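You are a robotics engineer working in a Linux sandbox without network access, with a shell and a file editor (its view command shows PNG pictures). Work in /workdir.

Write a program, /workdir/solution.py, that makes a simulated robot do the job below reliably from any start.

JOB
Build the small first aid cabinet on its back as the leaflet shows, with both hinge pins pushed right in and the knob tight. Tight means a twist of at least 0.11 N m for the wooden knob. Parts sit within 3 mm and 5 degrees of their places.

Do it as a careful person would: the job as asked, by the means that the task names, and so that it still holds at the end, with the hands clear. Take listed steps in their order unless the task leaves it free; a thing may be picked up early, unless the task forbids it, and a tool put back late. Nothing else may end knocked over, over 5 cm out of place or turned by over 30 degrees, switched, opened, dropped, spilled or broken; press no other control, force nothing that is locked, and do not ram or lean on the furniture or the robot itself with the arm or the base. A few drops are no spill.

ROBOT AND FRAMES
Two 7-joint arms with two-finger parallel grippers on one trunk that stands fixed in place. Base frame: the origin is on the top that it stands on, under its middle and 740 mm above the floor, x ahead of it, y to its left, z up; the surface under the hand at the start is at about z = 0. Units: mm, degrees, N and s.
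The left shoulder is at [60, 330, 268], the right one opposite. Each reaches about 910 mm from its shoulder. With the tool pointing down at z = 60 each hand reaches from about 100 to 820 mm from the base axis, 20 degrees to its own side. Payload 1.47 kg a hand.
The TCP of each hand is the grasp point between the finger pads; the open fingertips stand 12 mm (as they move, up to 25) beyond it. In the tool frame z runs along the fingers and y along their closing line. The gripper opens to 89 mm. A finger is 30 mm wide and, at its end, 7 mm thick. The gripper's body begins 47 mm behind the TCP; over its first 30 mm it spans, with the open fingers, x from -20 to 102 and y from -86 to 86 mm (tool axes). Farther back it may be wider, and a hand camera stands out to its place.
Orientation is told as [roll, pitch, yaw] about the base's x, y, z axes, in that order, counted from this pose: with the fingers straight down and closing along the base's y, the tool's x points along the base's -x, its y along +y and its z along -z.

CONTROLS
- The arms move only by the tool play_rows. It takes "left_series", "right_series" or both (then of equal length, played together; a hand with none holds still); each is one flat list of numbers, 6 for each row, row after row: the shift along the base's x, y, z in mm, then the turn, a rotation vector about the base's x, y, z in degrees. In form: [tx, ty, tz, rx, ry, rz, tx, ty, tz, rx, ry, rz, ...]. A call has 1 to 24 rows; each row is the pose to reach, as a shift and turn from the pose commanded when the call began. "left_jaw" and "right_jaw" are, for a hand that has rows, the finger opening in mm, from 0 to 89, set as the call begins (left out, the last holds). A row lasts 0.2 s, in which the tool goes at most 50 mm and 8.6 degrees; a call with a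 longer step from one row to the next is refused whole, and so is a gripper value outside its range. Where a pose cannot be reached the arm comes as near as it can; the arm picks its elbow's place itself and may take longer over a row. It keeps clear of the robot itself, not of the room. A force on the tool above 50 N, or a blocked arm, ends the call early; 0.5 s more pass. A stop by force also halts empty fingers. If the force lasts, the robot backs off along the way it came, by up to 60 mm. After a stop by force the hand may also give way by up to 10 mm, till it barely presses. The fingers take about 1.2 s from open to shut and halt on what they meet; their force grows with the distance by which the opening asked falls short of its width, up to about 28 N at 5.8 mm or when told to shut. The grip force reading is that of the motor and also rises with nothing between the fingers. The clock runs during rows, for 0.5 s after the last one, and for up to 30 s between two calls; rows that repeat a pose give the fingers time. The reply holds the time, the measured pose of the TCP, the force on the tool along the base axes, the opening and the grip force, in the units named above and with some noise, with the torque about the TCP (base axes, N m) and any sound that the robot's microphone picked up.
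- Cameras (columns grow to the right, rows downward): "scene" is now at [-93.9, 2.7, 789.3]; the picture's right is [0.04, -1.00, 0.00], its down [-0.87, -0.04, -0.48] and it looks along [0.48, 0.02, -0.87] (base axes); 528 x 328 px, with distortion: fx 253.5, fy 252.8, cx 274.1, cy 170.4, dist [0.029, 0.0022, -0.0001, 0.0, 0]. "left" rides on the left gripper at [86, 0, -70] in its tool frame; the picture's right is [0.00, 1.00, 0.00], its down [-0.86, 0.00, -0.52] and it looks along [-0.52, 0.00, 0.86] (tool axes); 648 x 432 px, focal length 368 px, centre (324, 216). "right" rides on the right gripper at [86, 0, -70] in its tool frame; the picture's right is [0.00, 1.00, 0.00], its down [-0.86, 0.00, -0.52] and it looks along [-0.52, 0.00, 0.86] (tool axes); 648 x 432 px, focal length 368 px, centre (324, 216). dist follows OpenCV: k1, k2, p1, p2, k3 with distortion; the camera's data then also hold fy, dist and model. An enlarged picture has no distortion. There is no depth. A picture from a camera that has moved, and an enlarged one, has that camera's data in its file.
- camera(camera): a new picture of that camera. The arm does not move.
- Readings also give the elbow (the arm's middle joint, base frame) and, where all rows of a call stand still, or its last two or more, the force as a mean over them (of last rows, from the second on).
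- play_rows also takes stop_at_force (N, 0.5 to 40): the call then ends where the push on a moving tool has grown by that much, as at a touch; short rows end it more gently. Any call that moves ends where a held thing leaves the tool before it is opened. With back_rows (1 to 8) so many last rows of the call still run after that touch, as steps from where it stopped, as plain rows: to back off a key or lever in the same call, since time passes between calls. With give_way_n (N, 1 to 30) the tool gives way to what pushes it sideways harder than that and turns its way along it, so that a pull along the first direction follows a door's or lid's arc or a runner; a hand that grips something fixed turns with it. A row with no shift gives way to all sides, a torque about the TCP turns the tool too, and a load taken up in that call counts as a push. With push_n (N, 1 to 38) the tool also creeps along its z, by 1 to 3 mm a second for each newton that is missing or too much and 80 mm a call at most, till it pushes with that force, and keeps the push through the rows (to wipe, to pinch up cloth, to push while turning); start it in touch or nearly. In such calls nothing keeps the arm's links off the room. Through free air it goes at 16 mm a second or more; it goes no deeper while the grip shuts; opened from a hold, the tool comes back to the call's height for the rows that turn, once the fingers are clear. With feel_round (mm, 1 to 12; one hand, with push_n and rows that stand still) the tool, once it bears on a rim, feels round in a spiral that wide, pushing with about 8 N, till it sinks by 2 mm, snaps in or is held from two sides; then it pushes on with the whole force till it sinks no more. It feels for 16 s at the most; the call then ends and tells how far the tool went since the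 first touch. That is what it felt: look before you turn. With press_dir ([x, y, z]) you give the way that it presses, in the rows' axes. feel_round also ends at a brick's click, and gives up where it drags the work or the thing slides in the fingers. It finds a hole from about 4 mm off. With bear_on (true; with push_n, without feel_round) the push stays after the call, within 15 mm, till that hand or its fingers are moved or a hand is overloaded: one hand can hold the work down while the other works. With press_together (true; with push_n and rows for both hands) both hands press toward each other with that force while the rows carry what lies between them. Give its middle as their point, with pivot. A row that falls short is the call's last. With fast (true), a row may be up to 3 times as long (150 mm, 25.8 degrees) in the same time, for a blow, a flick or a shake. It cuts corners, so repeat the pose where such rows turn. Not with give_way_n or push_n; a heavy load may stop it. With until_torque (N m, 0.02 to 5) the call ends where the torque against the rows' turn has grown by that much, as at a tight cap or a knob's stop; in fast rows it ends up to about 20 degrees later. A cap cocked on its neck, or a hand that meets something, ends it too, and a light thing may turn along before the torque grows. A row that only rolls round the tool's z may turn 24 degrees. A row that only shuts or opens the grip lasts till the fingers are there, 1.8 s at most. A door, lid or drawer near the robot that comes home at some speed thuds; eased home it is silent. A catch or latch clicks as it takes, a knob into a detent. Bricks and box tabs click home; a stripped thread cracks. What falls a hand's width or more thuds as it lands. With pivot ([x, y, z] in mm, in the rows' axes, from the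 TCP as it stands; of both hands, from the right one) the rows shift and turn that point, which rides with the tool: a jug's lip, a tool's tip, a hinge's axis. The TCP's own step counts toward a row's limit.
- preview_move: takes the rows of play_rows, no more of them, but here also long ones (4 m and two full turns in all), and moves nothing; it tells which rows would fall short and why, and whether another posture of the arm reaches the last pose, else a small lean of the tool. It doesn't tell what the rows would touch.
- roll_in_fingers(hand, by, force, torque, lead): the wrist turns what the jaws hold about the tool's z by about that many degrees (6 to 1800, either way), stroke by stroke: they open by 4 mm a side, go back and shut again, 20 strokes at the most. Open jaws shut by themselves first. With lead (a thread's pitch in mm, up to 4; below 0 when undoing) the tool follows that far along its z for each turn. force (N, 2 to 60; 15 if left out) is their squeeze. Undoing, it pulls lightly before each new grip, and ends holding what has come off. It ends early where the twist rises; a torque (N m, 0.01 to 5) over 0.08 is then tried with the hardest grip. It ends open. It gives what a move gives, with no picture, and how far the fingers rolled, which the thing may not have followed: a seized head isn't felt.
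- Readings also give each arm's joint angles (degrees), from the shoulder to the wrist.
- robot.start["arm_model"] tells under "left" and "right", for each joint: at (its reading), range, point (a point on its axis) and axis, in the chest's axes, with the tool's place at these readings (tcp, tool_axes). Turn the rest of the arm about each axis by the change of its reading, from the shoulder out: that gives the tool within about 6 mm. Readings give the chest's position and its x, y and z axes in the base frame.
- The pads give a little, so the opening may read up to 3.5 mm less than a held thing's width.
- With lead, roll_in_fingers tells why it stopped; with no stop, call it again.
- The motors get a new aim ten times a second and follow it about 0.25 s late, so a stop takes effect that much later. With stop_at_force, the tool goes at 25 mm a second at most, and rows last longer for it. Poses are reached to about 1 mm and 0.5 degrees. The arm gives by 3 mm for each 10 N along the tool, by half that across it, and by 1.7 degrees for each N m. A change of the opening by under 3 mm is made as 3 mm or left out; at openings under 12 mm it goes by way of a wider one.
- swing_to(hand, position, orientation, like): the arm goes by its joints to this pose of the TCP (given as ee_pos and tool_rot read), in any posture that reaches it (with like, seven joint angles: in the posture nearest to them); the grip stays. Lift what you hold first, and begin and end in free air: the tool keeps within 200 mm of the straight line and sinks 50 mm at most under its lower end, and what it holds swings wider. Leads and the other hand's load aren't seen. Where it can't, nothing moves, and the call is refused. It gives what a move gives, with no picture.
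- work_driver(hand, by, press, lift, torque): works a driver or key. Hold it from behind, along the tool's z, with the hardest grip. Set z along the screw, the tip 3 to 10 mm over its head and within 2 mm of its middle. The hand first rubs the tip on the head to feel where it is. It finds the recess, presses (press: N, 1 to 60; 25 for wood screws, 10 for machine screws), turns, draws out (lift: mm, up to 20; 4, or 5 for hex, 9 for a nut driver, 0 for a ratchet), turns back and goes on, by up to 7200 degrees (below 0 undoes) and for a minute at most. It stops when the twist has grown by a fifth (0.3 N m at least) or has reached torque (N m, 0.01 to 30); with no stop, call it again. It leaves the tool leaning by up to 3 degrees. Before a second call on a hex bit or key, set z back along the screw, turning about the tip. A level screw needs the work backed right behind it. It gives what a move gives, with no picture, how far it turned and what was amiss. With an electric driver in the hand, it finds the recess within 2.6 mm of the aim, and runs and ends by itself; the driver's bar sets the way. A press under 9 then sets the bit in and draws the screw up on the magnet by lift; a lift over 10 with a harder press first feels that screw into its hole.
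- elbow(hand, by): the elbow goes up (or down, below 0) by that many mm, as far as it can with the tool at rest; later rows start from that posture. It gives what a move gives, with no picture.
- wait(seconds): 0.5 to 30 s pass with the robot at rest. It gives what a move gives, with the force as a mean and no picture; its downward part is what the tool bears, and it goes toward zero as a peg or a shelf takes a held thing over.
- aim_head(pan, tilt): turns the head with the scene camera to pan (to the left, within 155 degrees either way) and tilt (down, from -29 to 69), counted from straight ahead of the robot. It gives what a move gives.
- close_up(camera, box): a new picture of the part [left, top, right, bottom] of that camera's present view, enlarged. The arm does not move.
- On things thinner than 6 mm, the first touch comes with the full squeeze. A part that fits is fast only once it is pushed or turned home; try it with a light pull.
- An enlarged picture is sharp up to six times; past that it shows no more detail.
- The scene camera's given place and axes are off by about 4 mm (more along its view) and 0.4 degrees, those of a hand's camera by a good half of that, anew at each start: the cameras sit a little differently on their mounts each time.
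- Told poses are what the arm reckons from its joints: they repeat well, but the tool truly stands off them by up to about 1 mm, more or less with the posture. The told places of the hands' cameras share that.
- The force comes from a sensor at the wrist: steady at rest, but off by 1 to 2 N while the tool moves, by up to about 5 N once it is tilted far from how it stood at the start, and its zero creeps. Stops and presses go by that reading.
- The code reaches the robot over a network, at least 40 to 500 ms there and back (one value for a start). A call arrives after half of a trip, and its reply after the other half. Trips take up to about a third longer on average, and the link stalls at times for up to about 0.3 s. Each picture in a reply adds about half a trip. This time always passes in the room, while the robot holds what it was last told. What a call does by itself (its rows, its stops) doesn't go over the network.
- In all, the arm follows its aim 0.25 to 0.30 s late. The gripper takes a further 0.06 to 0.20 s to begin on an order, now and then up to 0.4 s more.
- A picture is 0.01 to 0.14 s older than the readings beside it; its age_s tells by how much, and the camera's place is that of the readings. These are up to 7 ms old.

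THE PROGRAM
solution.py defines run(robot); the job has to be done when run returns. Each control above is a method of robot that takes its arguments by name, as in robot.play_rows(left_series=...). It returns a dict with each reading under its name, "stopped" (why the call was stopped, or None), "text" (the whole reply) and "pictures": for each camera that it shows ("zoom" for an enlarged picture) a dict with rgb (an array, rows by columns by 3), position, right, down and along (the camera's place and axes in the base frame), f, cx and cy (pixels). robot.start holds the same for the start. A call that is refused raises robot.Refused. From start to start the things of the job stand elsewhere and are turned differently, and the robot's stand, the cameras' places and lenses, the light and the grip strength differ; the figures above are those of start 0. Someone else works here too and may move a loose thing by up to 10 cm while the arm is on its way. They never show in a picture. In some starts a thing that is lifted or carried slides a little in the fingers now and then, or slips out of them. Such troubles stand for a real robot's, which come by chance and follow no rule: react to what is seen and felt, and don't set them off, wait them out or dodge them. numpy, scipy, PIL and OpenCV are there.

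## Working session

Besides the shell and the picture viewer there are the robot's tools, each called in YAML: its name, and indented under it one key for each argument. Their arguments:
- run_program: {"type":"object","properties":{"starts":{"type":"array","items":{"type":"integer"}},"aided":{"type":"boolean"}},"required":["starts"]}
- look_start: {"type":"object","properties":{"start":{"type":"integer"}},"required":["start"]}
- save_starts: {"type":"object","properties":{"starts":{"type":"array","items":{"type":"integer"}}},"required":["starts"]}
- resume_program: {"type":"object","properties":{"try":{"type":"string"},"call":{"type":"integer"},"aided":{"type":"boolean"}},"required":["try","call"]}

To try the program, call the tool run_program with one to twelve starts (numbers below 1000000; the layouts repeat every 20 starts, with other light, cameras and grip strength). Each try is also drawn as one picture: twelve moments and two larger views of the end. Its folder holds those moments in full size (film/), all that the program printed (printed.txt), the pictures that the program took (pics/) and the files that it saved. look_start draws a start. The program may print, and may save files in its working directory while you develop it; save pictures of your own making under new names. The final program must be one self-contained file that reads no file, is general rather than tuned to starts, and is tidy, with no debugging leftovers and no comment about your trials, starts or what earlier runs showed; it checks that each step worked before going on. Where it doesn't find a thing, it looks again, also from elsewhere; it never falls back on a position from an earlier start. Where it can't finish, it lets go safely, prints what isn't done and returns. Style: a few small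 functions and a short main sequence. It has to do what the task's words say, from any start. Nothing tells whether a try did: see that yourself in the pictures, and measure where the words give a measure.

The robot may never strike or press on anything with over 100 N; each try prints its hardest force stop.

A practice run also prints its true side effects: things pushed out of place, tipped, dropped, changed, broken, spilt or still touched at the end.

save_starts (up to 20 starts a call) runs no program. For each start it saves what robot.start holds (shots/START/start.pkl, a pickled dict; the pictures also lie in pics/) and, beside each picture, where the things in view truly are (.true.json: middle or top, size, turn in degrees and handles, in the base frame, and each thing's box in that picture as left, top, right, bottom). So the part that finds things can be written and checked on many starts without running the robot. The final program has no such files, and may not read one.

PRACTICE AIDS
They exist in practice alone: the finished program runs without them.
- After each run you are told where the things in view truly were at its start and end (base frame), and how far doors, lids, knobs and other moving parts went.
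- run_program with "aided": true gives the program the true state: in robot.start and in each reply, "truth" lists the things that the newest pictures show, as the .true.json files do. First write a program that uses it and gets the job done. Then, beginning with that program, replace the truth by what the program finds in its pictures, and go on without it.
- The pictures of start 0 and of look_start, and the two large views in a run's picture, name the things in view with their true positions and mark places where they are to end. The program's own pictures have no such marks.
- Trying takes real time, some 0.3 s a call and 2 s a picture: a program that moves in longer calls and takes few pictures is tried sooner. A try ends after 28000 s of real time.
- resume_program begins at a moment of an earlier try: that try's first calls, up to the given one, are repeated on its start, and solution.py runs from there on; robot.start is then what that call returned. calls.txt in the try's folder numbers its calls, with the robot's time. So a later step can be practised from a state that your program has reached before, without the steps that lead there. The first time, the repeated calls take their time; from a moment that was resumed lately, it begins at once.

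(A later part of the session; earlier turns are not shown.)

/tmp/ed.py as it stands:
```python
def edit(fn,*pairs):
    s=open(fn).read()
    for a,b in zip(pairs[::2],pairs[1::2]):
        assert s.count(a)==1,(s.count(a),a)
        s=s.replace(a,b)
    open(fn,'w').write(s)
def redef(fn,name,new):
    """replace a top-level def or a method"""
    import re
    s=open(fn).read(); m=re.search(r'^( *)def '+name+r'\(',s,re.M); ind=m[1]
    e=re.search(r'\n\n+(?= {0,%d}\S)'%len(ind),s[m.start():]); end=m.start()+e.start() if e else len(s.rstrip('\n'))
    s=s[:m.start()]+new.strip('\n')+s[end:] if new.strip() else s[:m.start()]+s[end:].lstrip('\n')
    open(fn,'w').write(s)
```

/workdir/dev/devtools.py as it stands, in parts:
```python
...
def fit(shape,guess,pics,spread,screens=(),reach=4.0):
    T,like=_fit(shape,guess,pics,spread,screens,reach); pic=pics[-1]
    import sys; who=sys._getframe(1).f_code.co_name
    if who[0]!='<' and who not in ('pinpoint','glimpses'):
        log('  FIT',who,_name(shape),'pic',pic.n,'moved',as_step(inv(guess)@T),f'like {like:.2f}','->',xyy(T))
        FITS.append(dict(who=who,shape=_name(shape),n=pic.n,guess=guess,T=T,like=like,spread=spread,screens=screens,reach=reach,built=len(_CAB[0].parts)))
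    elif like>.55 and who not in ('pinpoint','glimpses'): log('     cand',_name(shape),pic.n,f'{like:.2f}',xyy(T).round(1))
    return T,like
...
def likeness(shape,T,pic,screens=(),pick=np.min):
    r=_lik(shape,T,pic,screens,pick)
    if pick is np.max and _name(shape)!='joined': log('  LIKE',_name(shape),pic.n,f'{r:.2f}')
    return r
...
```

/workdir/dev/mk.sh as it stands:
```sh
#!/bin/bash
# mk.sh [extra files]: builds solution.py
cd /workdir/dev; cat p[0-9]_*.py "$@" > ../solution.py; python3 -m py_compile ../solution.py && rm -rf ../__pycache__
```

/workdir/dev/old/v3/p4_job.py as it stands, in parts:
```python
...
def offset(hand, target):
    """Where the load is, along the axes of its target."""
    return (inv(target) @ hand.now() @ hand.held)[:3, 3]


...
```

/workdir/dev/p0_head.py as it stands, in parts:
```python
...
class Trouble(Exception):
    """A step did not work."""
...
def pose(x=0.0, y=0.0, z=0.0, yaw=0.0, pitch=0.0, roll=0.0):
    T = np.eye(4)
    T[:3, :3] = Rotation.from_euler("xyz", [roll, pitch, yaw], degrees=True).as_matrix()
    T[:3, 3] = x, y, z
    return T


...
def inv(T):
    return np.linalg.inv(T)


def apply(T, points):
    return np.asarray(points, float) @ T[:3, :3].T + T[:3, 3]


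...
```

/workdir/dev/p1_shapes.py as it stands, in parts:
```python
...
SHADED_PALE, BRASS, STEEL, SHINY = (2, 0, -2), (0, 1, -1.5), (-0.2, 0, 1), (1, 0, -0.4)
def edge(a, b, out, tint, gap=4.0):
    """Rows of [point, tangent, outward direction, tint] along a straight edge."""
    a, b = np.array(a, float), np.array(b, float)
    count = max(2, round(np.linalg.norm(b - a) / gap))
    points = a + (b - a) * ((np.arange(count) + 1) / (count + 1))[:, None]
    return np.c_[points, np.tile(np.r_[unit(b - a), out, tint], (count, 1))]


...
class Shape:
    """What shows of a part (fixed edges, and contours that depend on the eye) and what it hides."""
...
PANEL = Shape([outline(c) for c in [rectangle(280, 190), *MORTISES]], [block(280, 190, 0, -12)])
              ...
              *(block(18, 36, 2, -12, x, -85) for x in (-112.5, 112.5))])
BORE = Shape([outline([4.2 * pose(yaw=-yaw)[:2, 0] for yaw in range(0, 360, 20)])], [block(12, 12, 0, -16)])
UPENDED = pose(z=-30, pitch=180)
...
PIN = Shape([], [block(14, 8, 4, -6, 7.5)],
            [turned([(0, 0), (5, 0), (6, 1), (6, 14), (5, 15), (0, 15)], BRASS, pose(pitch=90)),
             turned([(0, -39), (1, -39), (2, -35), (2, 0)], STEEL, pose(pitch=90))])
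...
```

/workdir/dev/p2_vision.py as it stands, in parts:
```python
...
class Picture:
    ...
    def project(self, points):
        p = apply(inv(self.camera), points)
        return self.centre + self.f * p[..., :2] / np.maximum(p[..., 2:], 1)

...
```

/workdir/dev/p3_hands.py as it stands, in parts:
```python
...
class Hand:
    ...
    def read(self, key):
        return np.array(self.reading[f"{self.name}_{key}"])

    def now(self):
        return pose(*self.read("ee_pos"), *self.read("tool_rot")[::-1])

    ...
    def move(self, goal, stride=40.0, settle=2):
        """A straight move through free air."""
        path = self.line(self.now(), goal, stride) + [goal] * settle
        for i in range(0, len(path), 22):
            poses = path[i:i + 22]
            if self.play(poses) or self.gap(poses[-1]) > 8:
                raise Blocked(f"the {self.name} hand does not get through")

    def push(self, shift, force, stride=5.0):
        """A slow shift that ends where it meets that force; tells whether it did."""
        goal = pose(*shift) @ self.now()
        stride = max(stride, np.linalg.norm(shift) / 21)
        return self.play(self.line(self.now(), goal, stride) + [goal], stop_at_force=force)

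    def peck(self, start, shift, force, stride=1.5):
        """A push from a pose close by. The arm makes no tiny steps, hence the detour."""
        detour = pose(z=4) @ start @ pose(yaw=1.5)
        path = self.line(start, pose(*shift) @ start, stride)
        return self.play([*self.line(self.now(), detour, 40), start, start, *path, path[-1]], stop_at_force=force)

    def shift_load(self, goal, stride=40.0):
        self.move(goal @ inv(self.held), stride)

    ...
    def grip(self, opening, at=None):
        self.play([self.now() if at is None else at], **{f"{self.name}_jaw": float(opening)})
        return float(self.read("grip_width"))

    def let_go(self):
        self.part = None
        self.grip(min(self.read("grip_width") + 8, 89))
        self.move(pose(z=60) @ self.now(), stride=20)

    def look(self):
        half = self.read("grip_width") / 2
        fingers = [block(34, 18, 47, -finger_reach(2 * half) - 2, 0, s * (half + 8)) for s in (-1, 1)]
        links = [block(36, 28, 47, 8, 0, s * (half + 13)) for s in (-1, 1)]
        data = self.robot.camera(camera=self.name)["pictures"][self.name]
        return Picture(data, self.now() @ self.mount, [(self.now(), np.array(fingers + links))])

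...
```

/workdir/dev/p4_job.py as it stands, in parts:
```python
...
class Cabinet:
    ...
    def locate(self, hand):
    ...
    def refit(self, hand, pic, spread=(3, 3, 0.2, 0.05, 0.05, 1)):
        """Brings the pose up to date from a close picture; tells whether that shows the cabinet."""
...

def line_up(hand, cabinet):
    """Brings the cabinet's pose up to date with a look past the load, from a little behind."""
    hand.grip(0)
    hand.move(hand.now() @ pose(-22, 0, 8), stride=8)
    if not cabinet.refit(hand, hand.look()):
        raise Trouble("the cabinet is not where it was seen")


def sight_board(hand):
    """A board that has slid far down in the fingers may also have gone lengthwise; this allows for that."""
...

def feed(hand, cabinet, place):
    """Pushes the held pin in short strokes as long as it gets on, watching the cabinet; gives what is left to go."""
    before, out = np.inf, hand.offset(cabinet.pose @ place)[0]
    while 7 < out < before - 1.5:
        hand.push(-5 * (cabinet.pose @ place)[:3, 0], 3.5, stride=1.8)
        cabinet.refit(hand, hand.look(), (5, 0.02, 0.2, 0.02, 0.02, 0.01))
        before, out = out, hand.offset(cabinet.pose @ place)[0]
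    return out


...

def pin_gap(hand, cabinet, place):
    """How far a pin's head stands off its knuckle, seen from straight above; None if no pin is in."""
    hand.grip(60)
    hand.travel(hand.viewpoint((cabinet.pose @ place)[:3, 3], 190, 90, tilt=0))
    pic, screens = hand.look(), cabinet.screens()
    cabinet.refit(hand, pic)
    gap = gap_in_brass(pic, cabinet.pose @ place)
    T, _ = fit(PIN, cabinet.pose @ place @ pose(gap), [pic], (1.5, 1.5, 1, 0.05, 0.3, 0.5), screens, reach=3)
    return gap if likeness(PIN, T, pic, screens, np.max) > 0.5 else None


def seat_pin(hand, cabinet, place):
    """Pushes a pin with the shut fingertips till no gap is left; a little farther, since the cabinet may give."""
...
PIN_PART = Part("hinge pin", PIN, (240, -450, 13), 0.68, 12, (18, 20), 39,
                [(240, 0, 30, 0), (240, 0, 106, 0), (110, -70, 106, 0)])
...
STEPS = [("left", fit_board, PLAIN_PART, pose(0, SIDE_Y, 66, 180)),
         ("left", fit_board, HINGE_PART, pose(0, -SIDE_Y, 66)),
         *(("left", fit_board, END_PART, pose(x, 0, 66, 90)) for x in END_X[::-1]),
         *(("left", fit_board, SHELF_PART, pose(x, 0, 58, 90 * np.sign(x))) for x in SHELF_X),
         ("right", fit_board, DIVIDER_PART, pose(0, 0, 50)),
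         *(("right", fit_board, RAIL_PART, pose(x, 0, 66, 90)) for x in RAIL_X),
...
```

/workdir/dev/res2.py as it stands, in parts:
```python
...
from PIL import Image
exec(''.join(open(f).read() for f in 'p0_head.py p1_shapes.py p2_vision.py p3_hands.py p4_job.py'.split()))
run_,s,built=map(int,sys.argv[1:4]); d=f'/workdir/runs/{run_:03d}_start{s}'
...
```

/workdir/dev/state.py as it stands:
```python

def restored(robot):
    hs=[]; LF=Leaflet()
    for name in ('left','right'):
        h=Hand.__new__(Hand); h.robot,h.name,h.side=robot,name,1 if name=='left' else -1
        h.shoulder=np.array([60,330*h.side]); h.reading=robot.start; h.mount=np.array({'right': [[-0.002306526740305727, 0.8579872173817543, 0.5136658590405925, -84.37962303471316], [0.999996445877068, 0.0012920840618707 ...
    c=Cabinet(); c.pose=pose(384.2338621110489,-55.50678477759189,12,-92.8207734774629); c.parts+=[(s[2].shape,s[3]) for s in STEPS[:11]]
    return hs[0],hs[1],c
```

```bash
cd /workdir/dev; cat > /tmp/e.py <<'EOF'
from ed import *
edit('p1_shapes.py','''BORE = Shape(''','''KNUCKLES = Shape([edge((x - 8, -103, 72), (x + 8, -103, 72), (0, -1, 0), BRASS, 1) for x in (-131, 131)], PANEL.blocks)
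BORE = Shape(''')
edit('p4_job.py','''def line_up(hand, cabinet):
    """Brings the cabinet's pose up to date with a look past the load, from a little behind."""
    hand.grip(0)
    hand.move(hand.now() @ pose(-22, 0, 8), stride=8)
    if not cabinet.refit(hand, hand.look()):
        raise Trouble("the cabinet is not where it was seen")
''','''def line_up(hand, cabinet, view):
    """Brings the cabinet's pose up to date with a look past the load; gives the picture."""
    hand.grip(0)
    hand.move(view, stride=8)
    pic = hand.look()
    if not cabinet.refit(hand, pic):
        raise Trouble("the cabinet is not where it was seen")
    return pic
''')
edit('p4_job.py','''        line_up(hand, cabinet)
        sight_board(hand)''','''        line_up(hand, cabinet, hand.now() @ pose(-22, 0, 8))
        sight_board(hand)''')
s=open('p4_job.py').read()
a,b=s.index('def feed('),s.index('def pin_gap(')
s=s[:a]+'''def brass_at(pic, T, x, y):
    """How much like brass a picture looks at points in the plane of a pose."""
    colours = pic.colours(pic.project(apply(T, np.dstack(np.broadcast_arrays(x, y, 0)))))
    return colours @ BRASS / (colours.mean(-1) + 40)


def feed(hand, cabinet, place):
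    """Pushes the held pin in short strokes as long as it gets on, watching the cabinet;
    tells whether it is well into the first knuckle, where it holds by itself."""
    before, out = np.inf, hand.offset(cabinet.pose @ place)[0]
    while 7 < out < before - 1.5:
        hand.push(-5 * (cabinet.pose @ place)[:3, 0], 3.5, stride=1.8)
        pic = hand.look()
        cabinet.refit(hand, pic, (5, 0.02, 0.2, 0.02, 0.02, 0.01))
        before, out = out, hand.offset(cabinet.pose @ place)[0]
        if out < 21 and brass_at(pic, hand.now() @ hand.held, np.arange(-35, -out, 0.5), 0).max() < 0.15:
            return False  # its steel still shows, so it has gone past
    return out < 25


def start_pin(hand, cabinet, place):
    """Aims the held pin by the knuckle's own rim, feeds it in, and lets it go there."""
    for y, z in (0, -0.5), (0, 1.5), (0, -2.5), (1.5, 0), (-1.5, 0), (0, 3):
        pic = line_up(hand, cabinet, cabinet.pose @ pose(0, 12, 42) @ place @ pose(-27) @ inv(hand.held) @ pose(30))
        cabinet.pose, _ = fit(KNUCKLES, cabinet.pose, [pic], (0.02, 2, 0.02, 0.02, 0.02, 0.02), reach=3)
        T = cabinet.pose @ place
        hand.shift_load(cabinet.pose @ pose(0, 20, 34) @ place @ pose(31), stride=8)
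        hand.push((0, 0, -25), 6)  # the door lifts the tip of a pin that has come to droop
        hand.shift_load(T @ pose(48, 0, 34), stride=8)
        hand.peck(T @ pose(45, y, z) @ inv(hand.held), -2 * T[:3, 0], 5)
        if feed(hand, cabinet, place):
            return hand.let_go()
        hand.push((48 - hand.offset(cabinet.pose @ place)[0]) * T[:3, 0], 15)
        hand.push((0, 0, 34), 15)
    raise Trouble("the pin does not go in")


def gap_in_brass(pic, T):
    """The length of the first break in the brass along a hinge, going outward from its knuckle."""
    y, x = np.mgrid[-5:5:0.5, -8:45:0.1]
    brass = np.percentile(brass_at(pic, T, x, y), 75, axis=0)
    end, again, *_ = *x[0, np.flatnonzero(np.diff(brass > brass[:40].mean() - 0.18))], 45, 45
    return 0 if end > 7.5 else again - end


'''+s[b:]
open('p4_job.py','w').write(s)
edit('p4_job.py','''    return gap if likeness(PIN, T, pic, screens, np.max) > 0.5 else None''','''    return gap if gap < 35 and like > 0.4 else None''')
edit('p4_job.py','''    T, _ = fit(PIN, cabinet.pose @ place @ pose(gap), [pic], (1.5, 1.5, 1, 0.05, 0.3, 0.5), screens, reach=3)''','''    _, like = fit(PIN, cabinet.pose @ place @ pose(gap), [pic], (1.5, 1.5, 1, 0.05, 0.3, 0.5), screens, reach=3)''')
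EOF
PYTHONPATH=/tmp python3 /tmp/e.py; grep -n "def pin_gap" -A12 p4_job.py
cat > x14.py <<'EOF'

def _run(robot):
    left,right,cabinet=restored(robot); hands=(right,left); h=right
    cabinet.pose=pose(382,-52,12,-93.4)
    h.part=PIN_PART; h.held=inv(pose(17.8,0,21.2,180)); place=STEPS[11][3]; h.way=[h.now()@h.held]
    start_pin(h,cabinet,place); cabinet.locate(h); seat_pin(h,cabinet,place)
EOF
python3 res2.py 84 337 11; ./mk.sh devtools.py state.py x14.py
```

```text
500:def pin_gap(hand, cabinet, place):
501-    """How far a pin's head stands off its knuckle, seen from straight above; None if no pin is in."""
502-    hand.grip(60)
503-    hand.travel(hand.viewpoint((cabinet.pose @ place)[:3, 3], 190, 90, tilt=0))
504-    pic, screens = hand.look(), cabinet.screens()
505-    cabinet.refit(hand, pic)
506-    gap = gap_in_brass(pic, cabinet.pose @ place)
507-    _, like = fit(PIN, cabinet.pose @ place @ pose(gap), [pic], (1.5, 1.5, 1, 0.05, 0.3, 0.5), screens, reach=3)
508-    return gap if gap < 35 and like > 0.4 else None
509-
510-
511-def seat_pin(hand, cabinet, place):
512-    """Pushes a pin with the shut fingertips till no gap is left; a little farther, since the cabinet may give."""
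right [-3.7   0.84  1.74  0.09  0.13 -0.07] [np.float64(1.0), np.float64(0.99), np.float64(1.0), np.float64(1.0), np.float64(1.0), np.float64(0.99)]
0.2000000000002018
left [ 2.3   0.47  1.49  0.06 -0.16  0.35] [np.float64(1.0), np.float64(0.99), np.float64(1.0), np.float64(1.0), np.float64(1.0), np.float64(0.99)]
-0.04999999999980176
```

resume_program:
  try: "084_start337"
  call: 803
  aided: true

```text
start 337: the program ran to its end; ended at 1680 s after 113 calls; force stops 0; side effects: cab pin0 is still touched; picture: runs/088_start337/film.png
truly, at the start (base frame, mm): cabinet back panel middle [385.0, -55.0, 6.0], turned -93.0 degrees; hinge side middle [273.0, 192.0, 47.0], turned 170.0 degrees; plain side middle [264.0, 142.0, 41.0], turned 170.0 degrees; end board middle [302.0, 358.0, 46.0], turned -100.0 degrees; grooved shelf middle [287.0, 272.0, 42.0], turned -100.0 degrees; end board middle [295.0, 315.0, 46.0], turned -100.0 degrees; grooved shelf middle [280.0, 228.0, 42.0], turned -100.0 degrees; divider middle [261.0, -555.0, 30.0], turned -35.0 degrees; guard rail middle [141.0, -16.0, 6.0], turned -15.0 degrees; guard rail middle [174.0, -205.0, 6.0], turned -9.0 degrees; guard rail middle [218.0, -15.0, 6.0], turned 7.0 degrees; glazed cabinet door middle [366.0, -323.0, 30.0], turned -179.0 degrees; wooden knob middle [514.0, -501.0, 15.0], turned -74.0 degrees; board stand middle [283.0, 250.0, 15.0], turned -100.0 degrees; door rest middle [366.0, -329.0, 9.0], turned 1.0 degrees; leaflet middle [624.0, -84.0, 133.0], turned -89.0 degrees
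truly, at the end (base frame, mm): cabinet back panel middle [383.0, -53.0, 6.0], turned -94.0 degrees; hinge side middle [294.0, -47.0, 46.0], turned -94.0 degrees; plain side middle [466.0, -58.0, 40.0], turned 86.0 degrees; end board middle [375.0, -179.0, 45.0], turned -94.0 degrees; grooved shelf middle [381.0, -95.0, 41.0], turned 86.0 degrees; end board middle [392.0, 73.0, 45.0], turned -94.0 degrees; grooved shelf middle [386.0, -11.0, 41.0], turned -94.0 degrees; divider middle [384.0, -53.0, 37.0], turned 86.0 degrees; guard rail middle [390.0, 47.0, 72.0], turned -94.0 degrees; guard rail middle [384.0, -37.0, 72.0], turned -94.0 degrees; guard rail middle [379.0, -120.0, 72.0], turned -94.0 degrees; glazed cabinet door middle [376.0, -53.0, 90.0], turned -94.0 degrees; hinge pin middle [275.0, -226.0, 132.0], turned -94.0 degrees; hinge pin middle [278.0, -174.0, 84.0], turned -93.0 degrees; door rest middle [366.0, -329.0, 9.0], turned 1.0 degrees; red knob middle [305.0, 465.0, 16.0], turned -90.0 degrees
1680 TROUBLE the pin does not go in
CRASH Trouble('the pin does not go in')
end 1680.1 35 pics
```

```bash
cd /workdir/dev; sed -i 's/STEPS\[11\]/STEPS[12]/' x14.py; python3 res2.py 84 337 12 >/dev/null; ./mk.sh devtools.py state.py x14.py
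```

```text
(no output)
```

resume_program:
  try: "084_start337"
  call: 803
  aided: true

```text
start 337: the program ran to its end; ended at 1571 s after 53 calls; force stops 0; side effects: none; picture: runs/089_start337/film.png
truly, at the start (base frame, mm): cabinet back panel middle [385.0, -55.0, 6.0], turned -93.0 degrees; hinge side middle [273.0, 192.0, 47.0], turned 170.0 degrees; plain side middle [264.0, 142.0, 41.0], turned 170.0 degrees; end board middle [302.0, 358.0, 46.0], turned -100.0 degrees; grooved shelf middle [287.0, 272.0, 42.0], turned -100.0 degrees; end board middle [295.0, 315.0, 46.0], turned -100.0 degrees; grooved shelf middle [280.0, 228.0, 42.0], turned -100.0 degrees; divider middle [261.0, -555.0, 30.0], turned -35.0 degrees; guard rail middle [141.0, -16.0, 6.0], turned -15.0 degrees; guard rail middle [174.0, -205.0, 6.0], turned -9.0 degrees; guard rail middle [218.0, -15.0, 6.0], turned 7.0 degrees; glazed cabinet door middle [366.0, -323.0, 30.0], turned -179.0 degrees; wooden knob middle [514.0, -501.0, 15.0], turned -74.0 degrees; board stand middle [283.0, 250.0, 15.0], turned -100.0 degrees; door rest middle [366.0, -329.0, 9.0], turned 1.0 degrees; leaflet middle [624.0, -84.0, 133.0], turned -89.0 degrees
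truly, at the end (base frame, mm): cabinet back panel middle [383.0, -54.0, 6.0], turned -94.0 degrees; hinge side middle [293.0, -48.0, 46.0], turned -94.0 degrees; plain side middle [466.0, -58.0, 40.0], turned 86.0 degrees; grooved shelf middle [381.0, -95.0, 41.0], turned 86.0 degrees; grooved shelf middle [386.0, -11.0, 41.0], turned -93.0 degrees; divider middle [384.0, -53.0, 37.0], turned 86.0 degrees; guard rail middle [389.0, 46.0, 72.0], turned -93.0 degrees; guard rail middle [384.0, -37.0, 72.0], turned -93.0 degrees; guard rail middle [379.0, -121.0, 72.0], turned -93.0 degrees; glazed cabinet door middle [376.0, -54.0, 90.0], turned -94.0 degrees; hinge pin middle [295.0, 80.0, 84.0], turned 86.0 degrees; hinge pin middle [279.0, -176.0, 84.0], turned -93.0 degrees; board stand middle [283.0, 251.0, 15.0], turned -100.0 degrees; red knob middle [305.0, 465.0, 16.0], turned -90.0 degrees; long glazing bead middle [380.0, 550.0, 9.0], turned 0.0 degrees; first aid sign middle [230.0, 540.0, 6.0], turned 180.0 degrees
1547 GAP -1 pic 10 6.7 shift -0.5 truth 5.4
1570 GAP -1 pic 11 0 shift -0.7 truth 0.6
end 1570.3 12 pics
```

```bash
cd /workdir/dev; grep -h "FIT\|offset\|INHAND" ../runs/089_start337/log.txt | cut -c1-170 | head -50; python3 rv.py 89 337 0,1,3,6
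```

```text
 1499.2   INHAND hinge pin 0 [-11.1  -0.7   1.7] tilt 1
 1499.2   FIT refit joined pic 0 moved [-0.28  0.06 -0.07 -0.03  0.11 -0.  ] like 0.66 -> [382.07 -51.72  11.93  -0.03   0.11 -93.4 ]
 1499.2   FIT start_pin KNUCKLES pic 0 moved [-0.    1.16 -0.   -0.   -0.   -0.  ] like 0.00 -> [383.23 -51.79  12.    -0.    -0.   -93.4 ]
 1510.2   offset hinge pin [43.21  0.22 -0.44  0.3   0.2   0.1 ] feed
 1511.8   INHAND hinge pin 1 [-10.9  -0.7   1.1] tilt 1
 1511.8   FIT refit joined pic 1 moved [-0.51  0.    0.05 -0.    0.   -0.  ] like 0.67 -> [383.26 -51.28  12.05  -0.     0.   -93.4 ]
 1511.8   offset hinge pin [37.8   0.03 -0.14  0.3   0.2   0.1 ] feed
 1513.8   INHAND hinge pin 2 [-11.4  -1.    1.5] tilt 1
 1513.8   FIT refit joined pic 2 moved [-0.71 -0.   -0.    0.    0.    0.  ] like 0.50 -> [383.3  -50.57  12.     0.     0.   -93.4 ]
 1513.8   offset hinge pin [32.55  0.05 -0.5   0.3   0.    0.1 ] feed
 1515.7   INHAND hinge pin 3 [-11.8  -1.2   1.6] tilt 1
 1515.7   FIT refit joined pic 3 moved [ 0.56 -0.    0.    0.    0.    0.  ] like 0.64 -> [383.27 -51.13  12.     0.     0.   -93.4 ]
 1515.7   offset hinge pin [27.47 -0.08 -0.57  0.3   0.1   0.1 ] feed
 1517.7   INHAND hinge pin 4 [-11.8  -1.2   1.5] tilt 1
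 1517.7   FIT refit joined pic 4 moved [ 0.4  -0.    0.08  0.    0.    0.  ] like 0.77 -> [383.24 -51.53  12.08   0.     0.   -93.4 ]
 1517.7   offset hinge pin [22.95 -0.45 -0.54  0.3   0.2   0.  ] feed
 1519.6   INHAND hinge pin 5 [-11.   -0.7   1.5] tilt 1
 1519.6   FIT refit joined pic 5 moved [ 0.18 -0.    0.06  0.    0.    0.  ] like 0.85 -> [383.23 -51.71  12.06   0.     0.   -93.4 ]
 1519.6   offset hinge pin [18.31 -0.13 -0.54  0.3   0.2   0.  ] feed
 1521.6   INHAND hinge pin 6 [-11.9  -1.    0.5] tilt 1
 1521.6   FIT refit joined pic 6 moved [-0.15 -0.    0.09 -0.    0.    0.  ] like 0.76 -> [383.24 -51.56  12.09  -0.     0.   -93.4 ]
 1521.6   offset hinge pin [13.06 -0.24 -0.54  0.3   0.2  -0.  ] feed
 1523.5   INHAND hinge pin 7 [-11.   -1.1   0.8] tilt 1
 1523.5   FIT refit joined pic 7 moved [-0.24 -0.    0.03  0.    0.    0.  ] like 0.72 -> [383.25 -51.32  12.03   0.     0.   -93.4 ]
 1523.5   offset hinge pin [ 7.91 -0.33 -0.84  0.3   0.2  -0.  ] feed
 1525.5   INHAND hinge pin 8 [-11.8  -0.7   1.8] tilt 1
 1525.5   FIT refit joined pic 8 moved [ 0.16 -0.    0.27 -0.    0.01  0.  ] like 0.71 -> [383.24 -51.48  12.27  -0.     0.01 -93.4 ]
 1525.5   offset hinge pin [ 2.79 -0.15 -0.77  0.3   0.1  -0.  ] feed
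 1547.4   FIT refit joined pic 10 moved [ 0.71  1.58  0.02  0.03  0.02 -0.14] like 0.78 -> [382.56 -52.88  12.36   0.03   0.02 -93.48]
 1547.4   FIT pin_gap PIN pic 10 moved [-1.14 -0.46 -0.23 -0.   -0.03  0.04] like 0.93 -> [295.04  98.27  84.12  -0.    -0.03  86.56]
 1570.3   FIT refit joined pic 11 moved [ 0.48 -0.08 -0.02  0.03  0.    0.11] like 0.79 -> [382.45 -53.36  12.32   0.03   0.   -93.37]
 1570.3   FIT pin_gap PIN pic 11 moved [-0.06 -0.43 -0.26  0.    0.    0.03] like 0.65 -> [294.26  92.01  84.09   0.     0.    86.66]
```

View /workdir/pics/a.png

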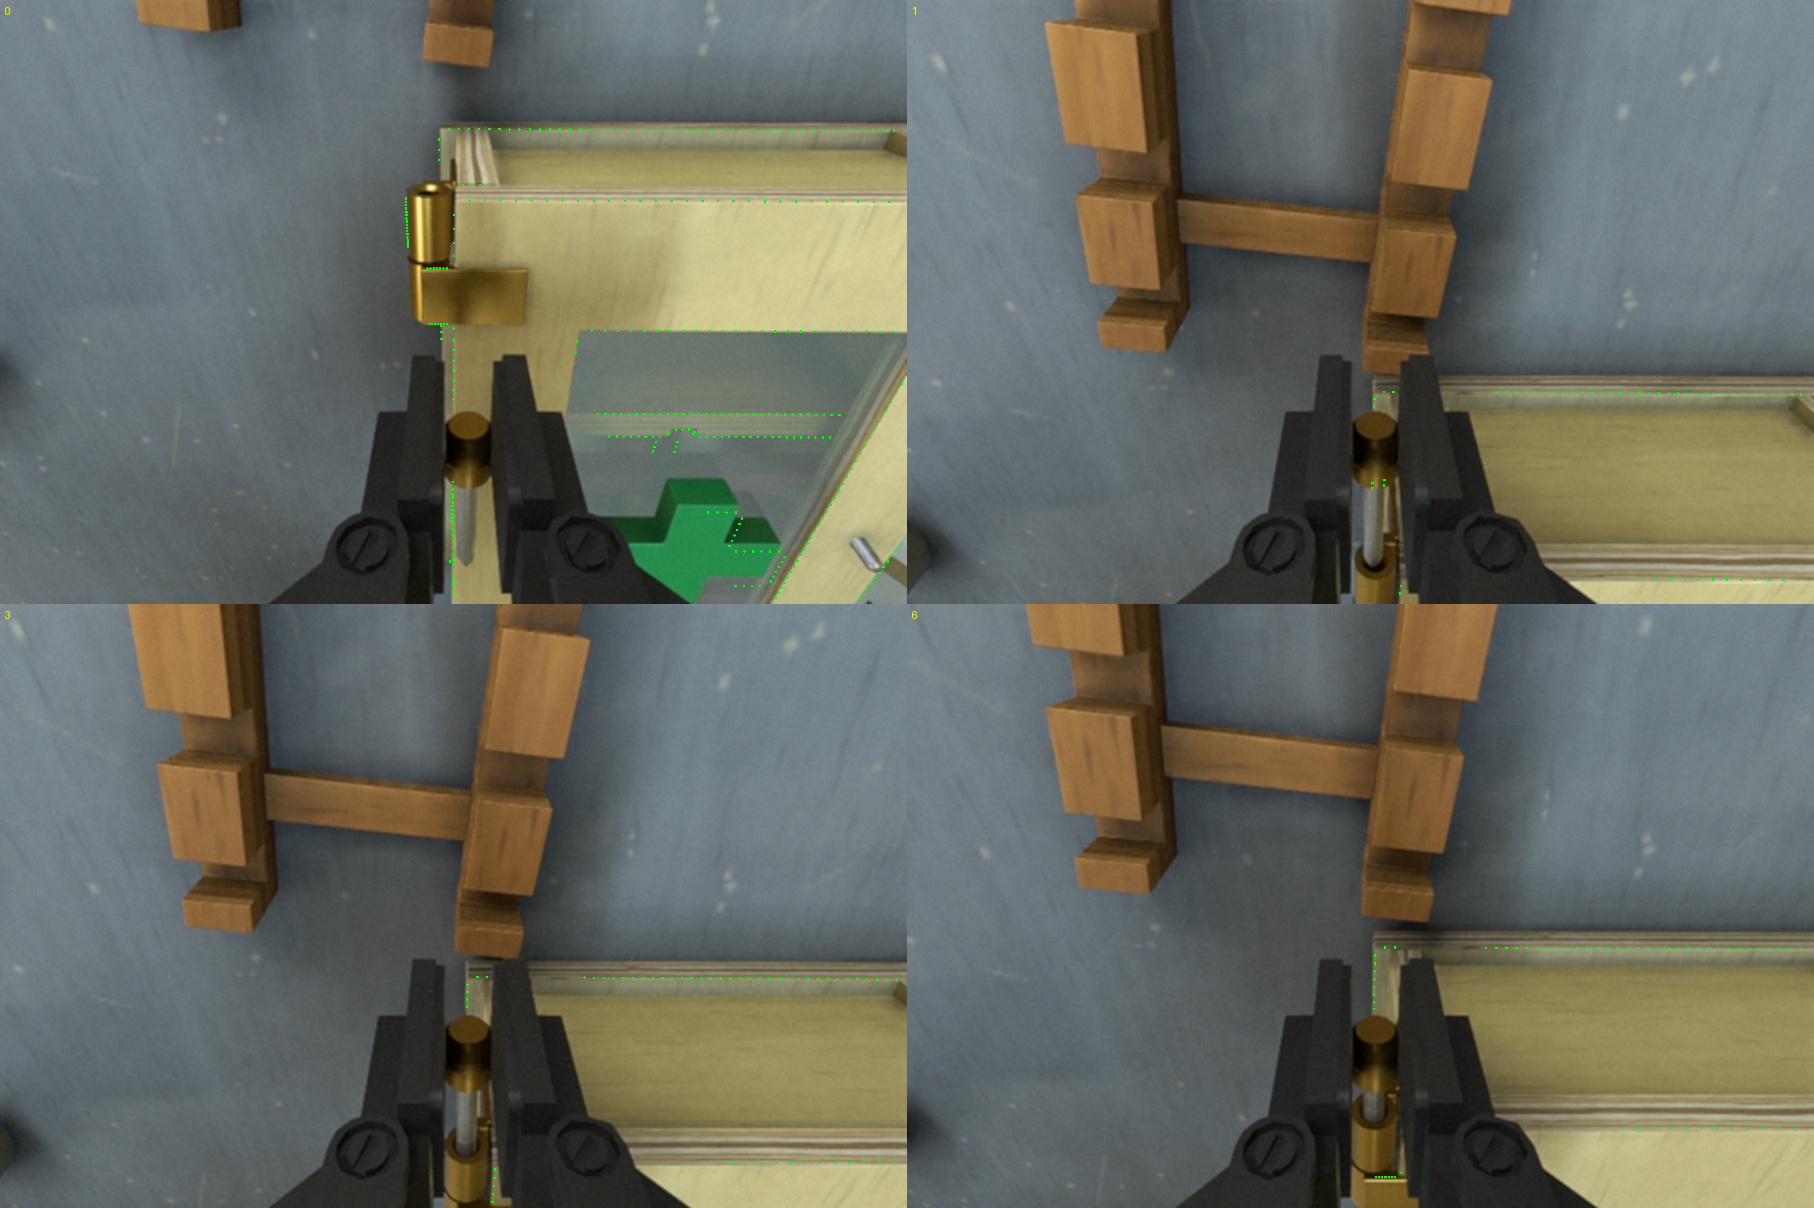

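```bash
cd /workdir/dev; cat > x15.py <<'EOF'

def _run(robot):
    left,right,cabinet=restored(robot); hands=(right,left); h=right
    cabinet.pose=pose(316,-18,12,-89.7)
    h.part=PIN_PART; h.held=inv(pose(17.8,0,23.0,0)); place=STEPS[11][3]; h.way=[h.now()@h.held]
    start_pin(h,cabinet,place); cabinet.locate(h); seat_pin(h,cabinet,place)
EOF
python3 res2.py 84 339 11 >/dev/null; ./mk.sh devtools.py state.py x15.py
```

```text
(no output)
```

resume_program:
  try: "084_start339"
  call: 670
  aided: true

```text
start 339: the program ran to its end; ended at 1284 s after 73 calls; force stops 0; side effects: none; picture: runs/090_start339/film.png
truly, at the start (base frame, mm): cabinet back panel middle [316.0, -19.0, 6.0], turned -90.0 degrees; hinge side middle [258.0, 239.0, 47.0], turned -172.0 degrees; plain side middle [265.0, 188.0, 41.0], turned -172.0 degrees; end board middle [234.0, 406.0, 46.0], turned -82.0 degrees; grooved shelf middle [246.0, 319.0, 42.0], turned -82.0 degrees; end board middle [240.0, 363.0, 46.0], turned -82.0 degrees; grooved shelf middle [253.0, 275.0, 42.0], turned -82.0 degrees; divider middle [320.0, -449.0, 30.0], turned -5.0 degrees; guard rail middle [99.0, 63.0, 6.0], turned 5.0 degrees; guard rail middle [126.0, -178.0, 6.0], turned 3.0 degrees; guard rail middle [170.0, -52.0, 6.0], turned 9.0 degrees; glazed cabinet door middle [313.0, -276.0, 30.0], turned 179.0 degrees; hinge pin middle [225.0, -440.0, 13.0], turned -95.0 degrees; wooden knob middle [497.0, -360.0, 15.0], turned -109.0 degrees; leaflet middle [579.0, -30.0, 133.0], turned -90.0 degrees; door rest middle [312.0, -283.0, 9.0], turned -1.0 degrees
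truly, at the end (base frame, mm): cabinet back panel middle [315.0, -16.0, 6.0], turned -90.0 degrees; hinge side middle [225.0, -15.0, 46.0], turned -90.0 degrees; plain side middle [398.0, -16.0, 40.0], turned 90.0 degrees; grooved shelf middle [315.0, -58.0, 41.0], turned 90.0 degrees; grooved shelf middle [315.0, 26.0, 41.0], turned -90.0 degrees; divider middle [315.0, -16.0, 37.0], turned 90.0 degrees; guard rail middle [315.0, 84.0, 72.0], turned 90.0 degrees; guard rail middle [315.0, 0.0, 72.0], turned -90.0 degrees; guard rail middle [315.0, -83.0, 72.0], turned -84.0 degrees; glazed cabinet door middle [309.0, -15.0, 90.0], turned -91.0 degrees; hinge pin middle [218.0, -143.0, 84.0], turned -90.0 degrees; wooden knob middle [497.0, -360.0, 15.0], turned -109.0 degrees; door rest middle [312.0, -282.0, 9.0], turned -1.0 degrees; red knob middle [255.0, 515.0, 16.0], turned -90.0 degrees; short glazing bead middle [365.0, 510.0, 9.0], turned -90.0 degrees; short glazing bead middle [365.0, 555.0, 9.0], turned -90.0 degrees
1265 GAP 1 pic 16 2.1 shift 1.1 truth 2.1
1284 GAP 1 pic 17 0 shift -0.4 truth 0.2
end 1283.5 18 pics
```

```bash
cd /workdir/dev; grep -h "FIT st\|offset\|INHAND" ../runs/090_start339/log.txt | cut -c1-170 | head -50; python3 rv.py 90 339 0,1,5,6
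```

```text
 1183.2   INHAND hinge pin 0 [-12.9   0.3   3.5] tilt 2
 1183.2   FIT start_pin KNUCKLES pic 0 moved [ 0.   -0.92  0.    0.   -0.   -0.  ] like 0.00 -> [316.29 -17.35  12.     0.    -0.   -89.92]
 1192.6   offset hinge pin [42.94 -0.26 -0.04  0.1   0.2   0.12] feed
 1194.0   INHAND hinge pin 1 [-12.9   0.1   3.2] tilt 2
 1194.0   offset hinge pin [40.87 -0.55 -0.24  0.1   0.2   0.12] feed
 1195.5   INHAND hinge pin 2 [-12.5   0.3   4. ] tilt 3
 1195.5   offset hinge pin [41.39 -0.8  -1.04 -0.    0.2   0.12] feed
 1195.5   offset hinge pin [41.39 -0.8  -1.04 -0.    0.2   0.12] start_pin
 1202.7   INHAND hinge pin 3 [-12.6  -0.6   4.2] tilt 3
 1202.7   FIT start_pin KNUCKLES pic 3 moved [ 0.   -0.93  0.    0.   -0.   -0.  ] like 0.00 -> [316.13 -16.07  12.     0.    -0.   -90.35]
 1212.0   offset hinge pin [42.76  0.48  0.87  0.1  -0.1   0.15] feed
 1213.4   INHAND hinge pin 4 [-12.1  -0.2   4.5] tilt 2
 1213.4   offset hinge pin [41.06  0.1   0.57  0.1  -0.1   0.05] feed
 1214.9   INHAND hinge pin 5 [-12.7   0.1   4. ] tilt 3
 1214.9   offset hinge pin [40.76 -0.21  0.07  0.1  -0.1   0.05] feed
 1214.9   offset hinge pin [40.76 -0.21  0.07  0.1  -0.1   0.05] start_pin
 1222.1   INHAND hinge pin 6 [-12.2  -0.    4.1] tilt 3
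 1222.1   FIT start_pin KNUCKLES pic 6 moved [ 0.   -0.89  0.    0.   -0.   -0.  ] like 0.00 -> [315.6  -15.4   12.     0.    -0.   -90.54]
 1231.5   offset hinge pin [42.61  0.52 -2.61  0.1   0.3   0.04] feed
 1233.0   INHAND hinge pin 7 [-12.9  -0.3   4.5] tilt 3
 1233.0   offset hinge pin [38.3   0.22 -3.57  0.1   0.1  -0.06] feed
 1234.9   INHAND hinge pin 8 [-12.5   0.1   3.4] tilt 3
 1234.9   offset hinge pin [32.65  0.81 -2.51  0.2   0.3  -0.05] feed
 1236.7   INHAND hinge pin 9 [-13.1  -0.4   2.7] tilt 3
 1236.7   offset hinge pin [27.6   0.23 -2.81  0.1   0.3  -0.05] feed
 1238.5   INHAND hinge pin 10 [-12.6  -0.1   3.6] tilt 3
 1238.5   offset hinge pin [22.88  0.89 -2.71  0.1   0.3  -0.05] feed
 1240.5   INHAND hinge pin 11 [-13.4   0.1   2.6] tilt 3
 1240.5   offset hinge pin [17.73  0.66 -2.71  0.1   0.3  -0.05] feed
 1242.4   INHAND hinge pin 12 [-12.8  -0.6   2.7] tilt 3
 1242.4   offset hinge pin [13.67  1.3  -2.81  0.1   0.3  -0.05] feed
 1244.2   INHAND hinge pin 13 [-13.2  -0.3   2.8] tilt 3
 1244.2   offset hinge pin [ 9.12  0.94 -2.91  0.1   0.3  -0.05] feed
 1246.0   INHAND hinge pin 14 [-12.2   0.    3. ] tilt 3
 1246.0   offset hinge pin [ 4.27  0.6  -3.11  0.1   0.3  -0.05] feed
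```

View /workdir/pics/a.png

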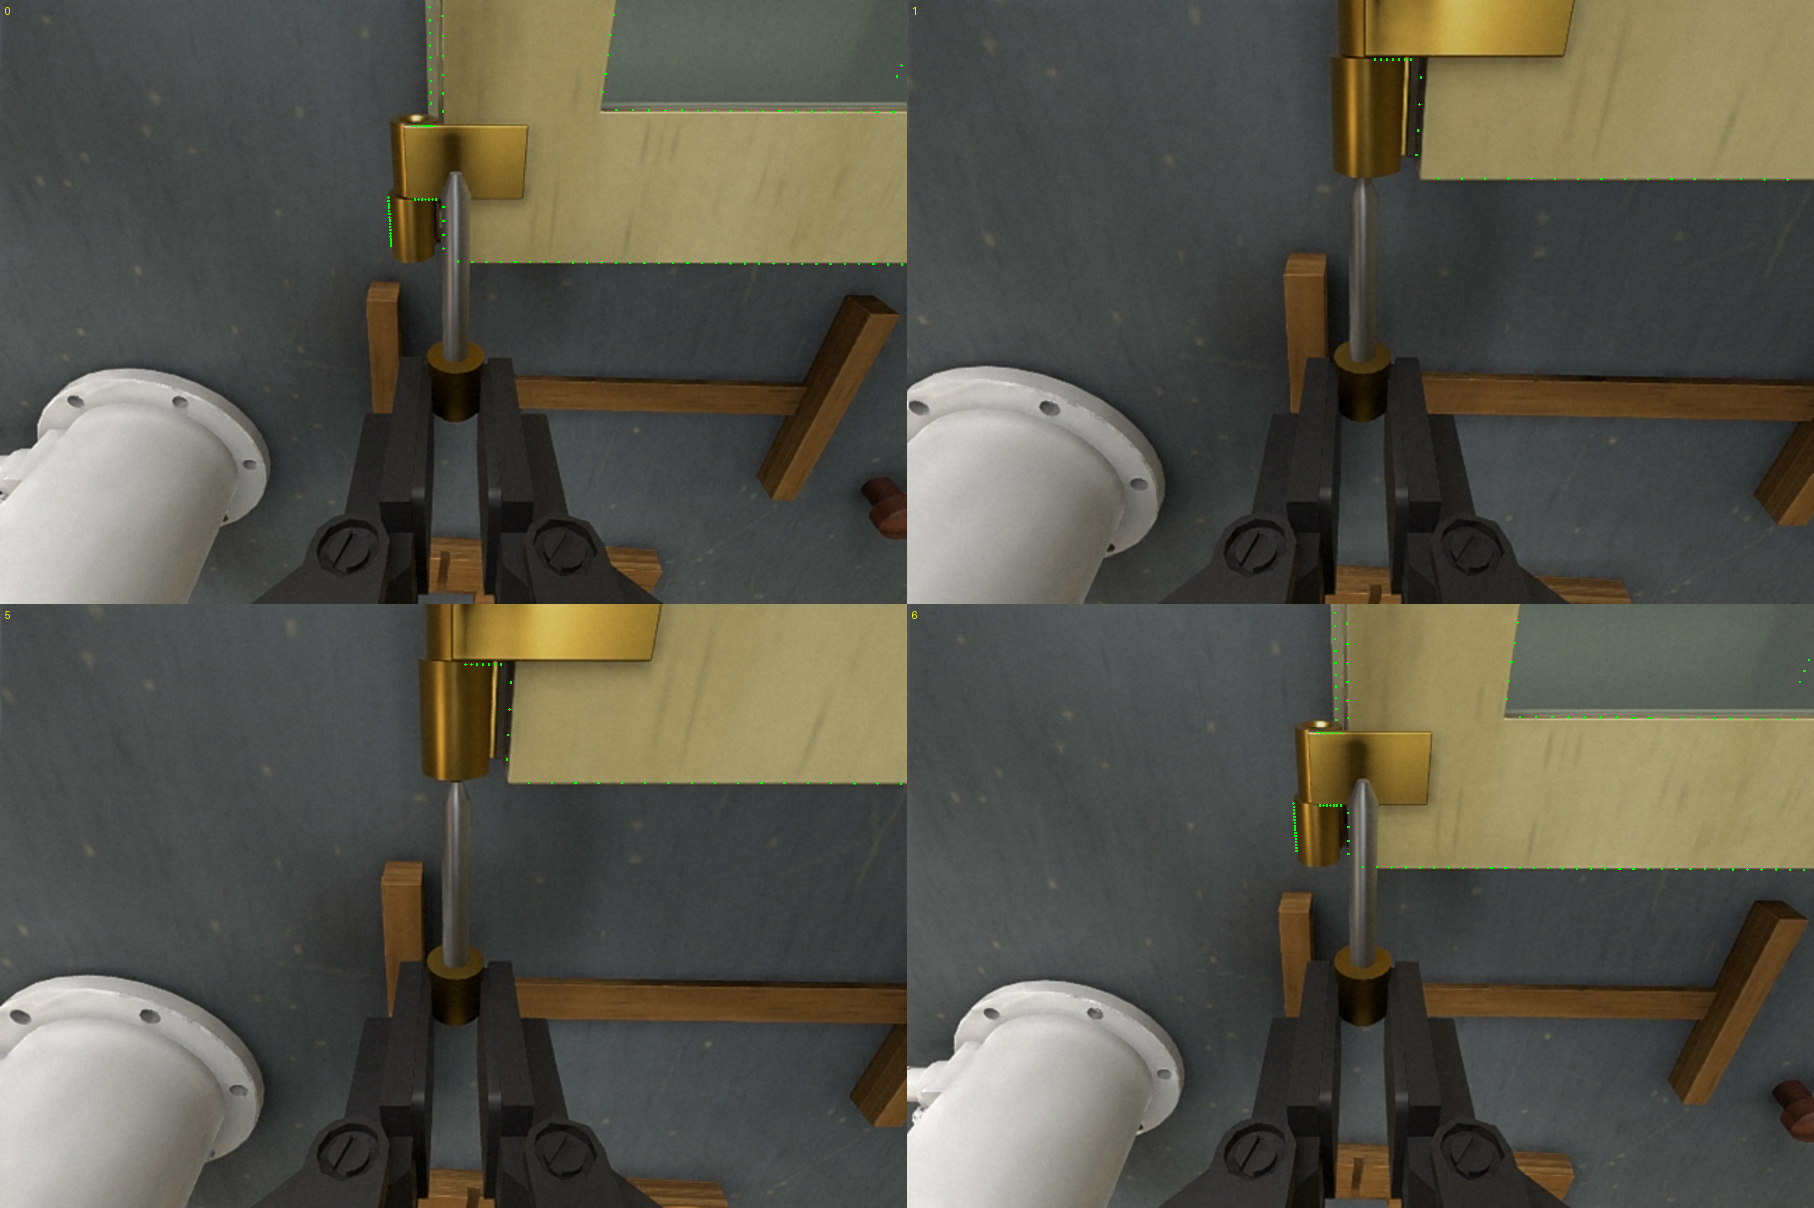

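```bash
cd /workdir/dev; sed -i 's/23.0,0/22.1,0/' x15.py; ./mk.sh devtools.py state.py x15.py
```

```text
(no output)
```

resume_program:
  try: "084_start339"
  call: 670
  aided: true

```text
start 339: the program ran to its end; ended at 1246 s after 47 calls; force stops 0; side effects: none; picture: runs/091_start339/film.png
truly, at the start (base frame, mm): cabinet back panel middle [316.0, -19.0, 6.0], turned -90.0 degrees; hinge side middle [258.0, 239.0, 47.0], turned -172.0 degrees; plain side middle [265.0, 188.0, 41.0], turned -172.0 degrees; end board middle [234.0, 406.0, 46.0], turned -82.0 degrees; grooved shelf middle [246.0, 319.0, 42.0], turned -82.0 degrees; end board middle [240.0, 363.0, 46.0], turned -82.0 degrees; grooved shelf middle [253.0, 275.0, 42.0], turned -82.0 degrees; divider middle [320.0, -449.0, 30.0], turned -5.0 degrees; guard rail middle [99.0, 63.0, 6.0], turned 5.0 degrees; guard rail middle [126.0, -178.0, 6.0], turned 3.0 degrees; guard rail middle [170.0, -52.0, 6.0], turned 9.0 degrees; glazed cabinet door middle [313.0, -276.0, 30.0], turned 179.0 degrees; hinge pin middle [225.0, -440.0, 13.0], turned -95.0 degrees; wooden knob middle [497.0, -360.0, 15.0], turned -109.0 degrees; leaflet middle [579.0, -30.0, 133.0], turned -90.0 degrees; door rest middle [312.0, -283.0, 9.0], turned -1.0 degrees
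truly, at the end (base frame, mm): cabinet back panel middle [315.0, -17.0, 6.0], turned -90.0 degrees; hinge side middle [225.0, -16.0, 46.0], turned -90.0 degrees; plain side middle [398.0, -17.0, 40.0], turned 90.0 degrees; grooved shelf middle [315.0, -59.0, 41.0], turned 90.0 degrees; grooved shelf middle [315.0, 25.0, 41.0], turned -90.0 degrees; divider middle [315.0, -17.0, 37.0], turned 90.0 degrees; guard rail middle [315.0, 83.0, 72.0], turned 90.0 degrees; guard rail middle [315.0, 0.0, 72.0], turned -90.0 degrees; guard rail middle [315.0, -84.0, 72.0], turned -87.0 degrees; glazed cabinet door middle [309.0, -17.0, 90.0], turned -90.0 degrees; hinge pin middle [218.0, -144.0, 84.0], turned -90.0 degrees; wooden knob middle [497.0, -360.0, 15.0], turned -109.0 degrees; door rest middle [312.0, -282.0, 9.0], turned -1.0 degrees; red knob middle [255.0, 515.0, 16.0], turned -90.0 degrees; short glazing bead middle [365.0, 510.0, 9.0], turned -90.0 degrees; pin block middle [265.0, -444.0, 8.0], turned -95.0 degrees
1226 GAP 1 pic 10 3.8 shift 1.1 truth 3.2
1246 GAP 1 pic 11 0 shift -1.4 truth -0.5
end 1245.5 12 pics
```

```bash
cd /workdir/dev; grep -h "FIT st\|offset\|INHAND" ../runs/091_start339/log.txt | cut -c1-120 | head -50
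```

```text
 1183.2   INHAND hinge pin 0 [-12.4  -0.4   2.2] tilt 2
 1183.2   FIT start_pin KNUCKLES pic 0 moved [ 0. -1.  0.  0. -0. -0.] like 0.00 -> [316.26 -17.4   12.     0.    -0.   
 1192.4   offset hinge pin [42.77  0.18 -0.96  0.2  -0.2   0.44] feed
 1194.0   INHAND hinge pin 1 [-12.6  -0.1   2.2] tilt 2
 1194.0   offset hinge pin [38.04 -0.22 -1.09  0.2  -0.3   0.44] feed
 1195.8   INHAND hinge pin 2 [-12.8   0.3   2. ] tilt 2
 1195.8   offset hinge pin [33.59  0.32 -0.96  0.2  -0.2   0.34] feed
 1197.6   INHAND hinge pin 3 [-13.1   0.1   2.1] tilt 2
 1197.6   offset hinge pin [28.14  0.53 -1.1   0.2   0.    0.34] feed
 1199.5   INHAND hinge pin 4 [-13.4  -0.3   1.9] tilt 3
 1199.5   offset hinge pin [24.05 -0.06 -0.86  0.2  -0.2   0.35] feed
 1201.3   INHAND hinge pin 5 [-12.7   0.4   2.1] tilt 3
 1201.3   offset hinge pin [18.64  0.25 -1.06  0.2  -0.2   0.35] feed
 1203.1   INHAND hinge pin 6 [-12.9  -0.7   1.9] tilt 3
 1203.1   offset hinge pin [14.01  0.35 -0.86  0.2  -0.2   0.35] feed
 1204.9   INHAND hinge pin 7 [-12.9  -0.3   1.9] tilt 3
 1204.9   offset hinge pin [ 9.03  0.04 -0.83  0.2  -0.1   0.45] feed
 1206.8   INHAND hinge pin 8 [-12.9  -0.1   2.3] tilt 3
 1206.8   offset hinge pin [ 4.54 -0.14 -1.23  0.1  -0.1   0.36] feed
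```

```bash
cd /workdir/dev; ./mk.sh devtools.py state.py x15.py; sed -i 's/while 7 < out < before - 1.5/while 25 < out < before - 1.5/' ../solution.py
```

```text
(no output)
```

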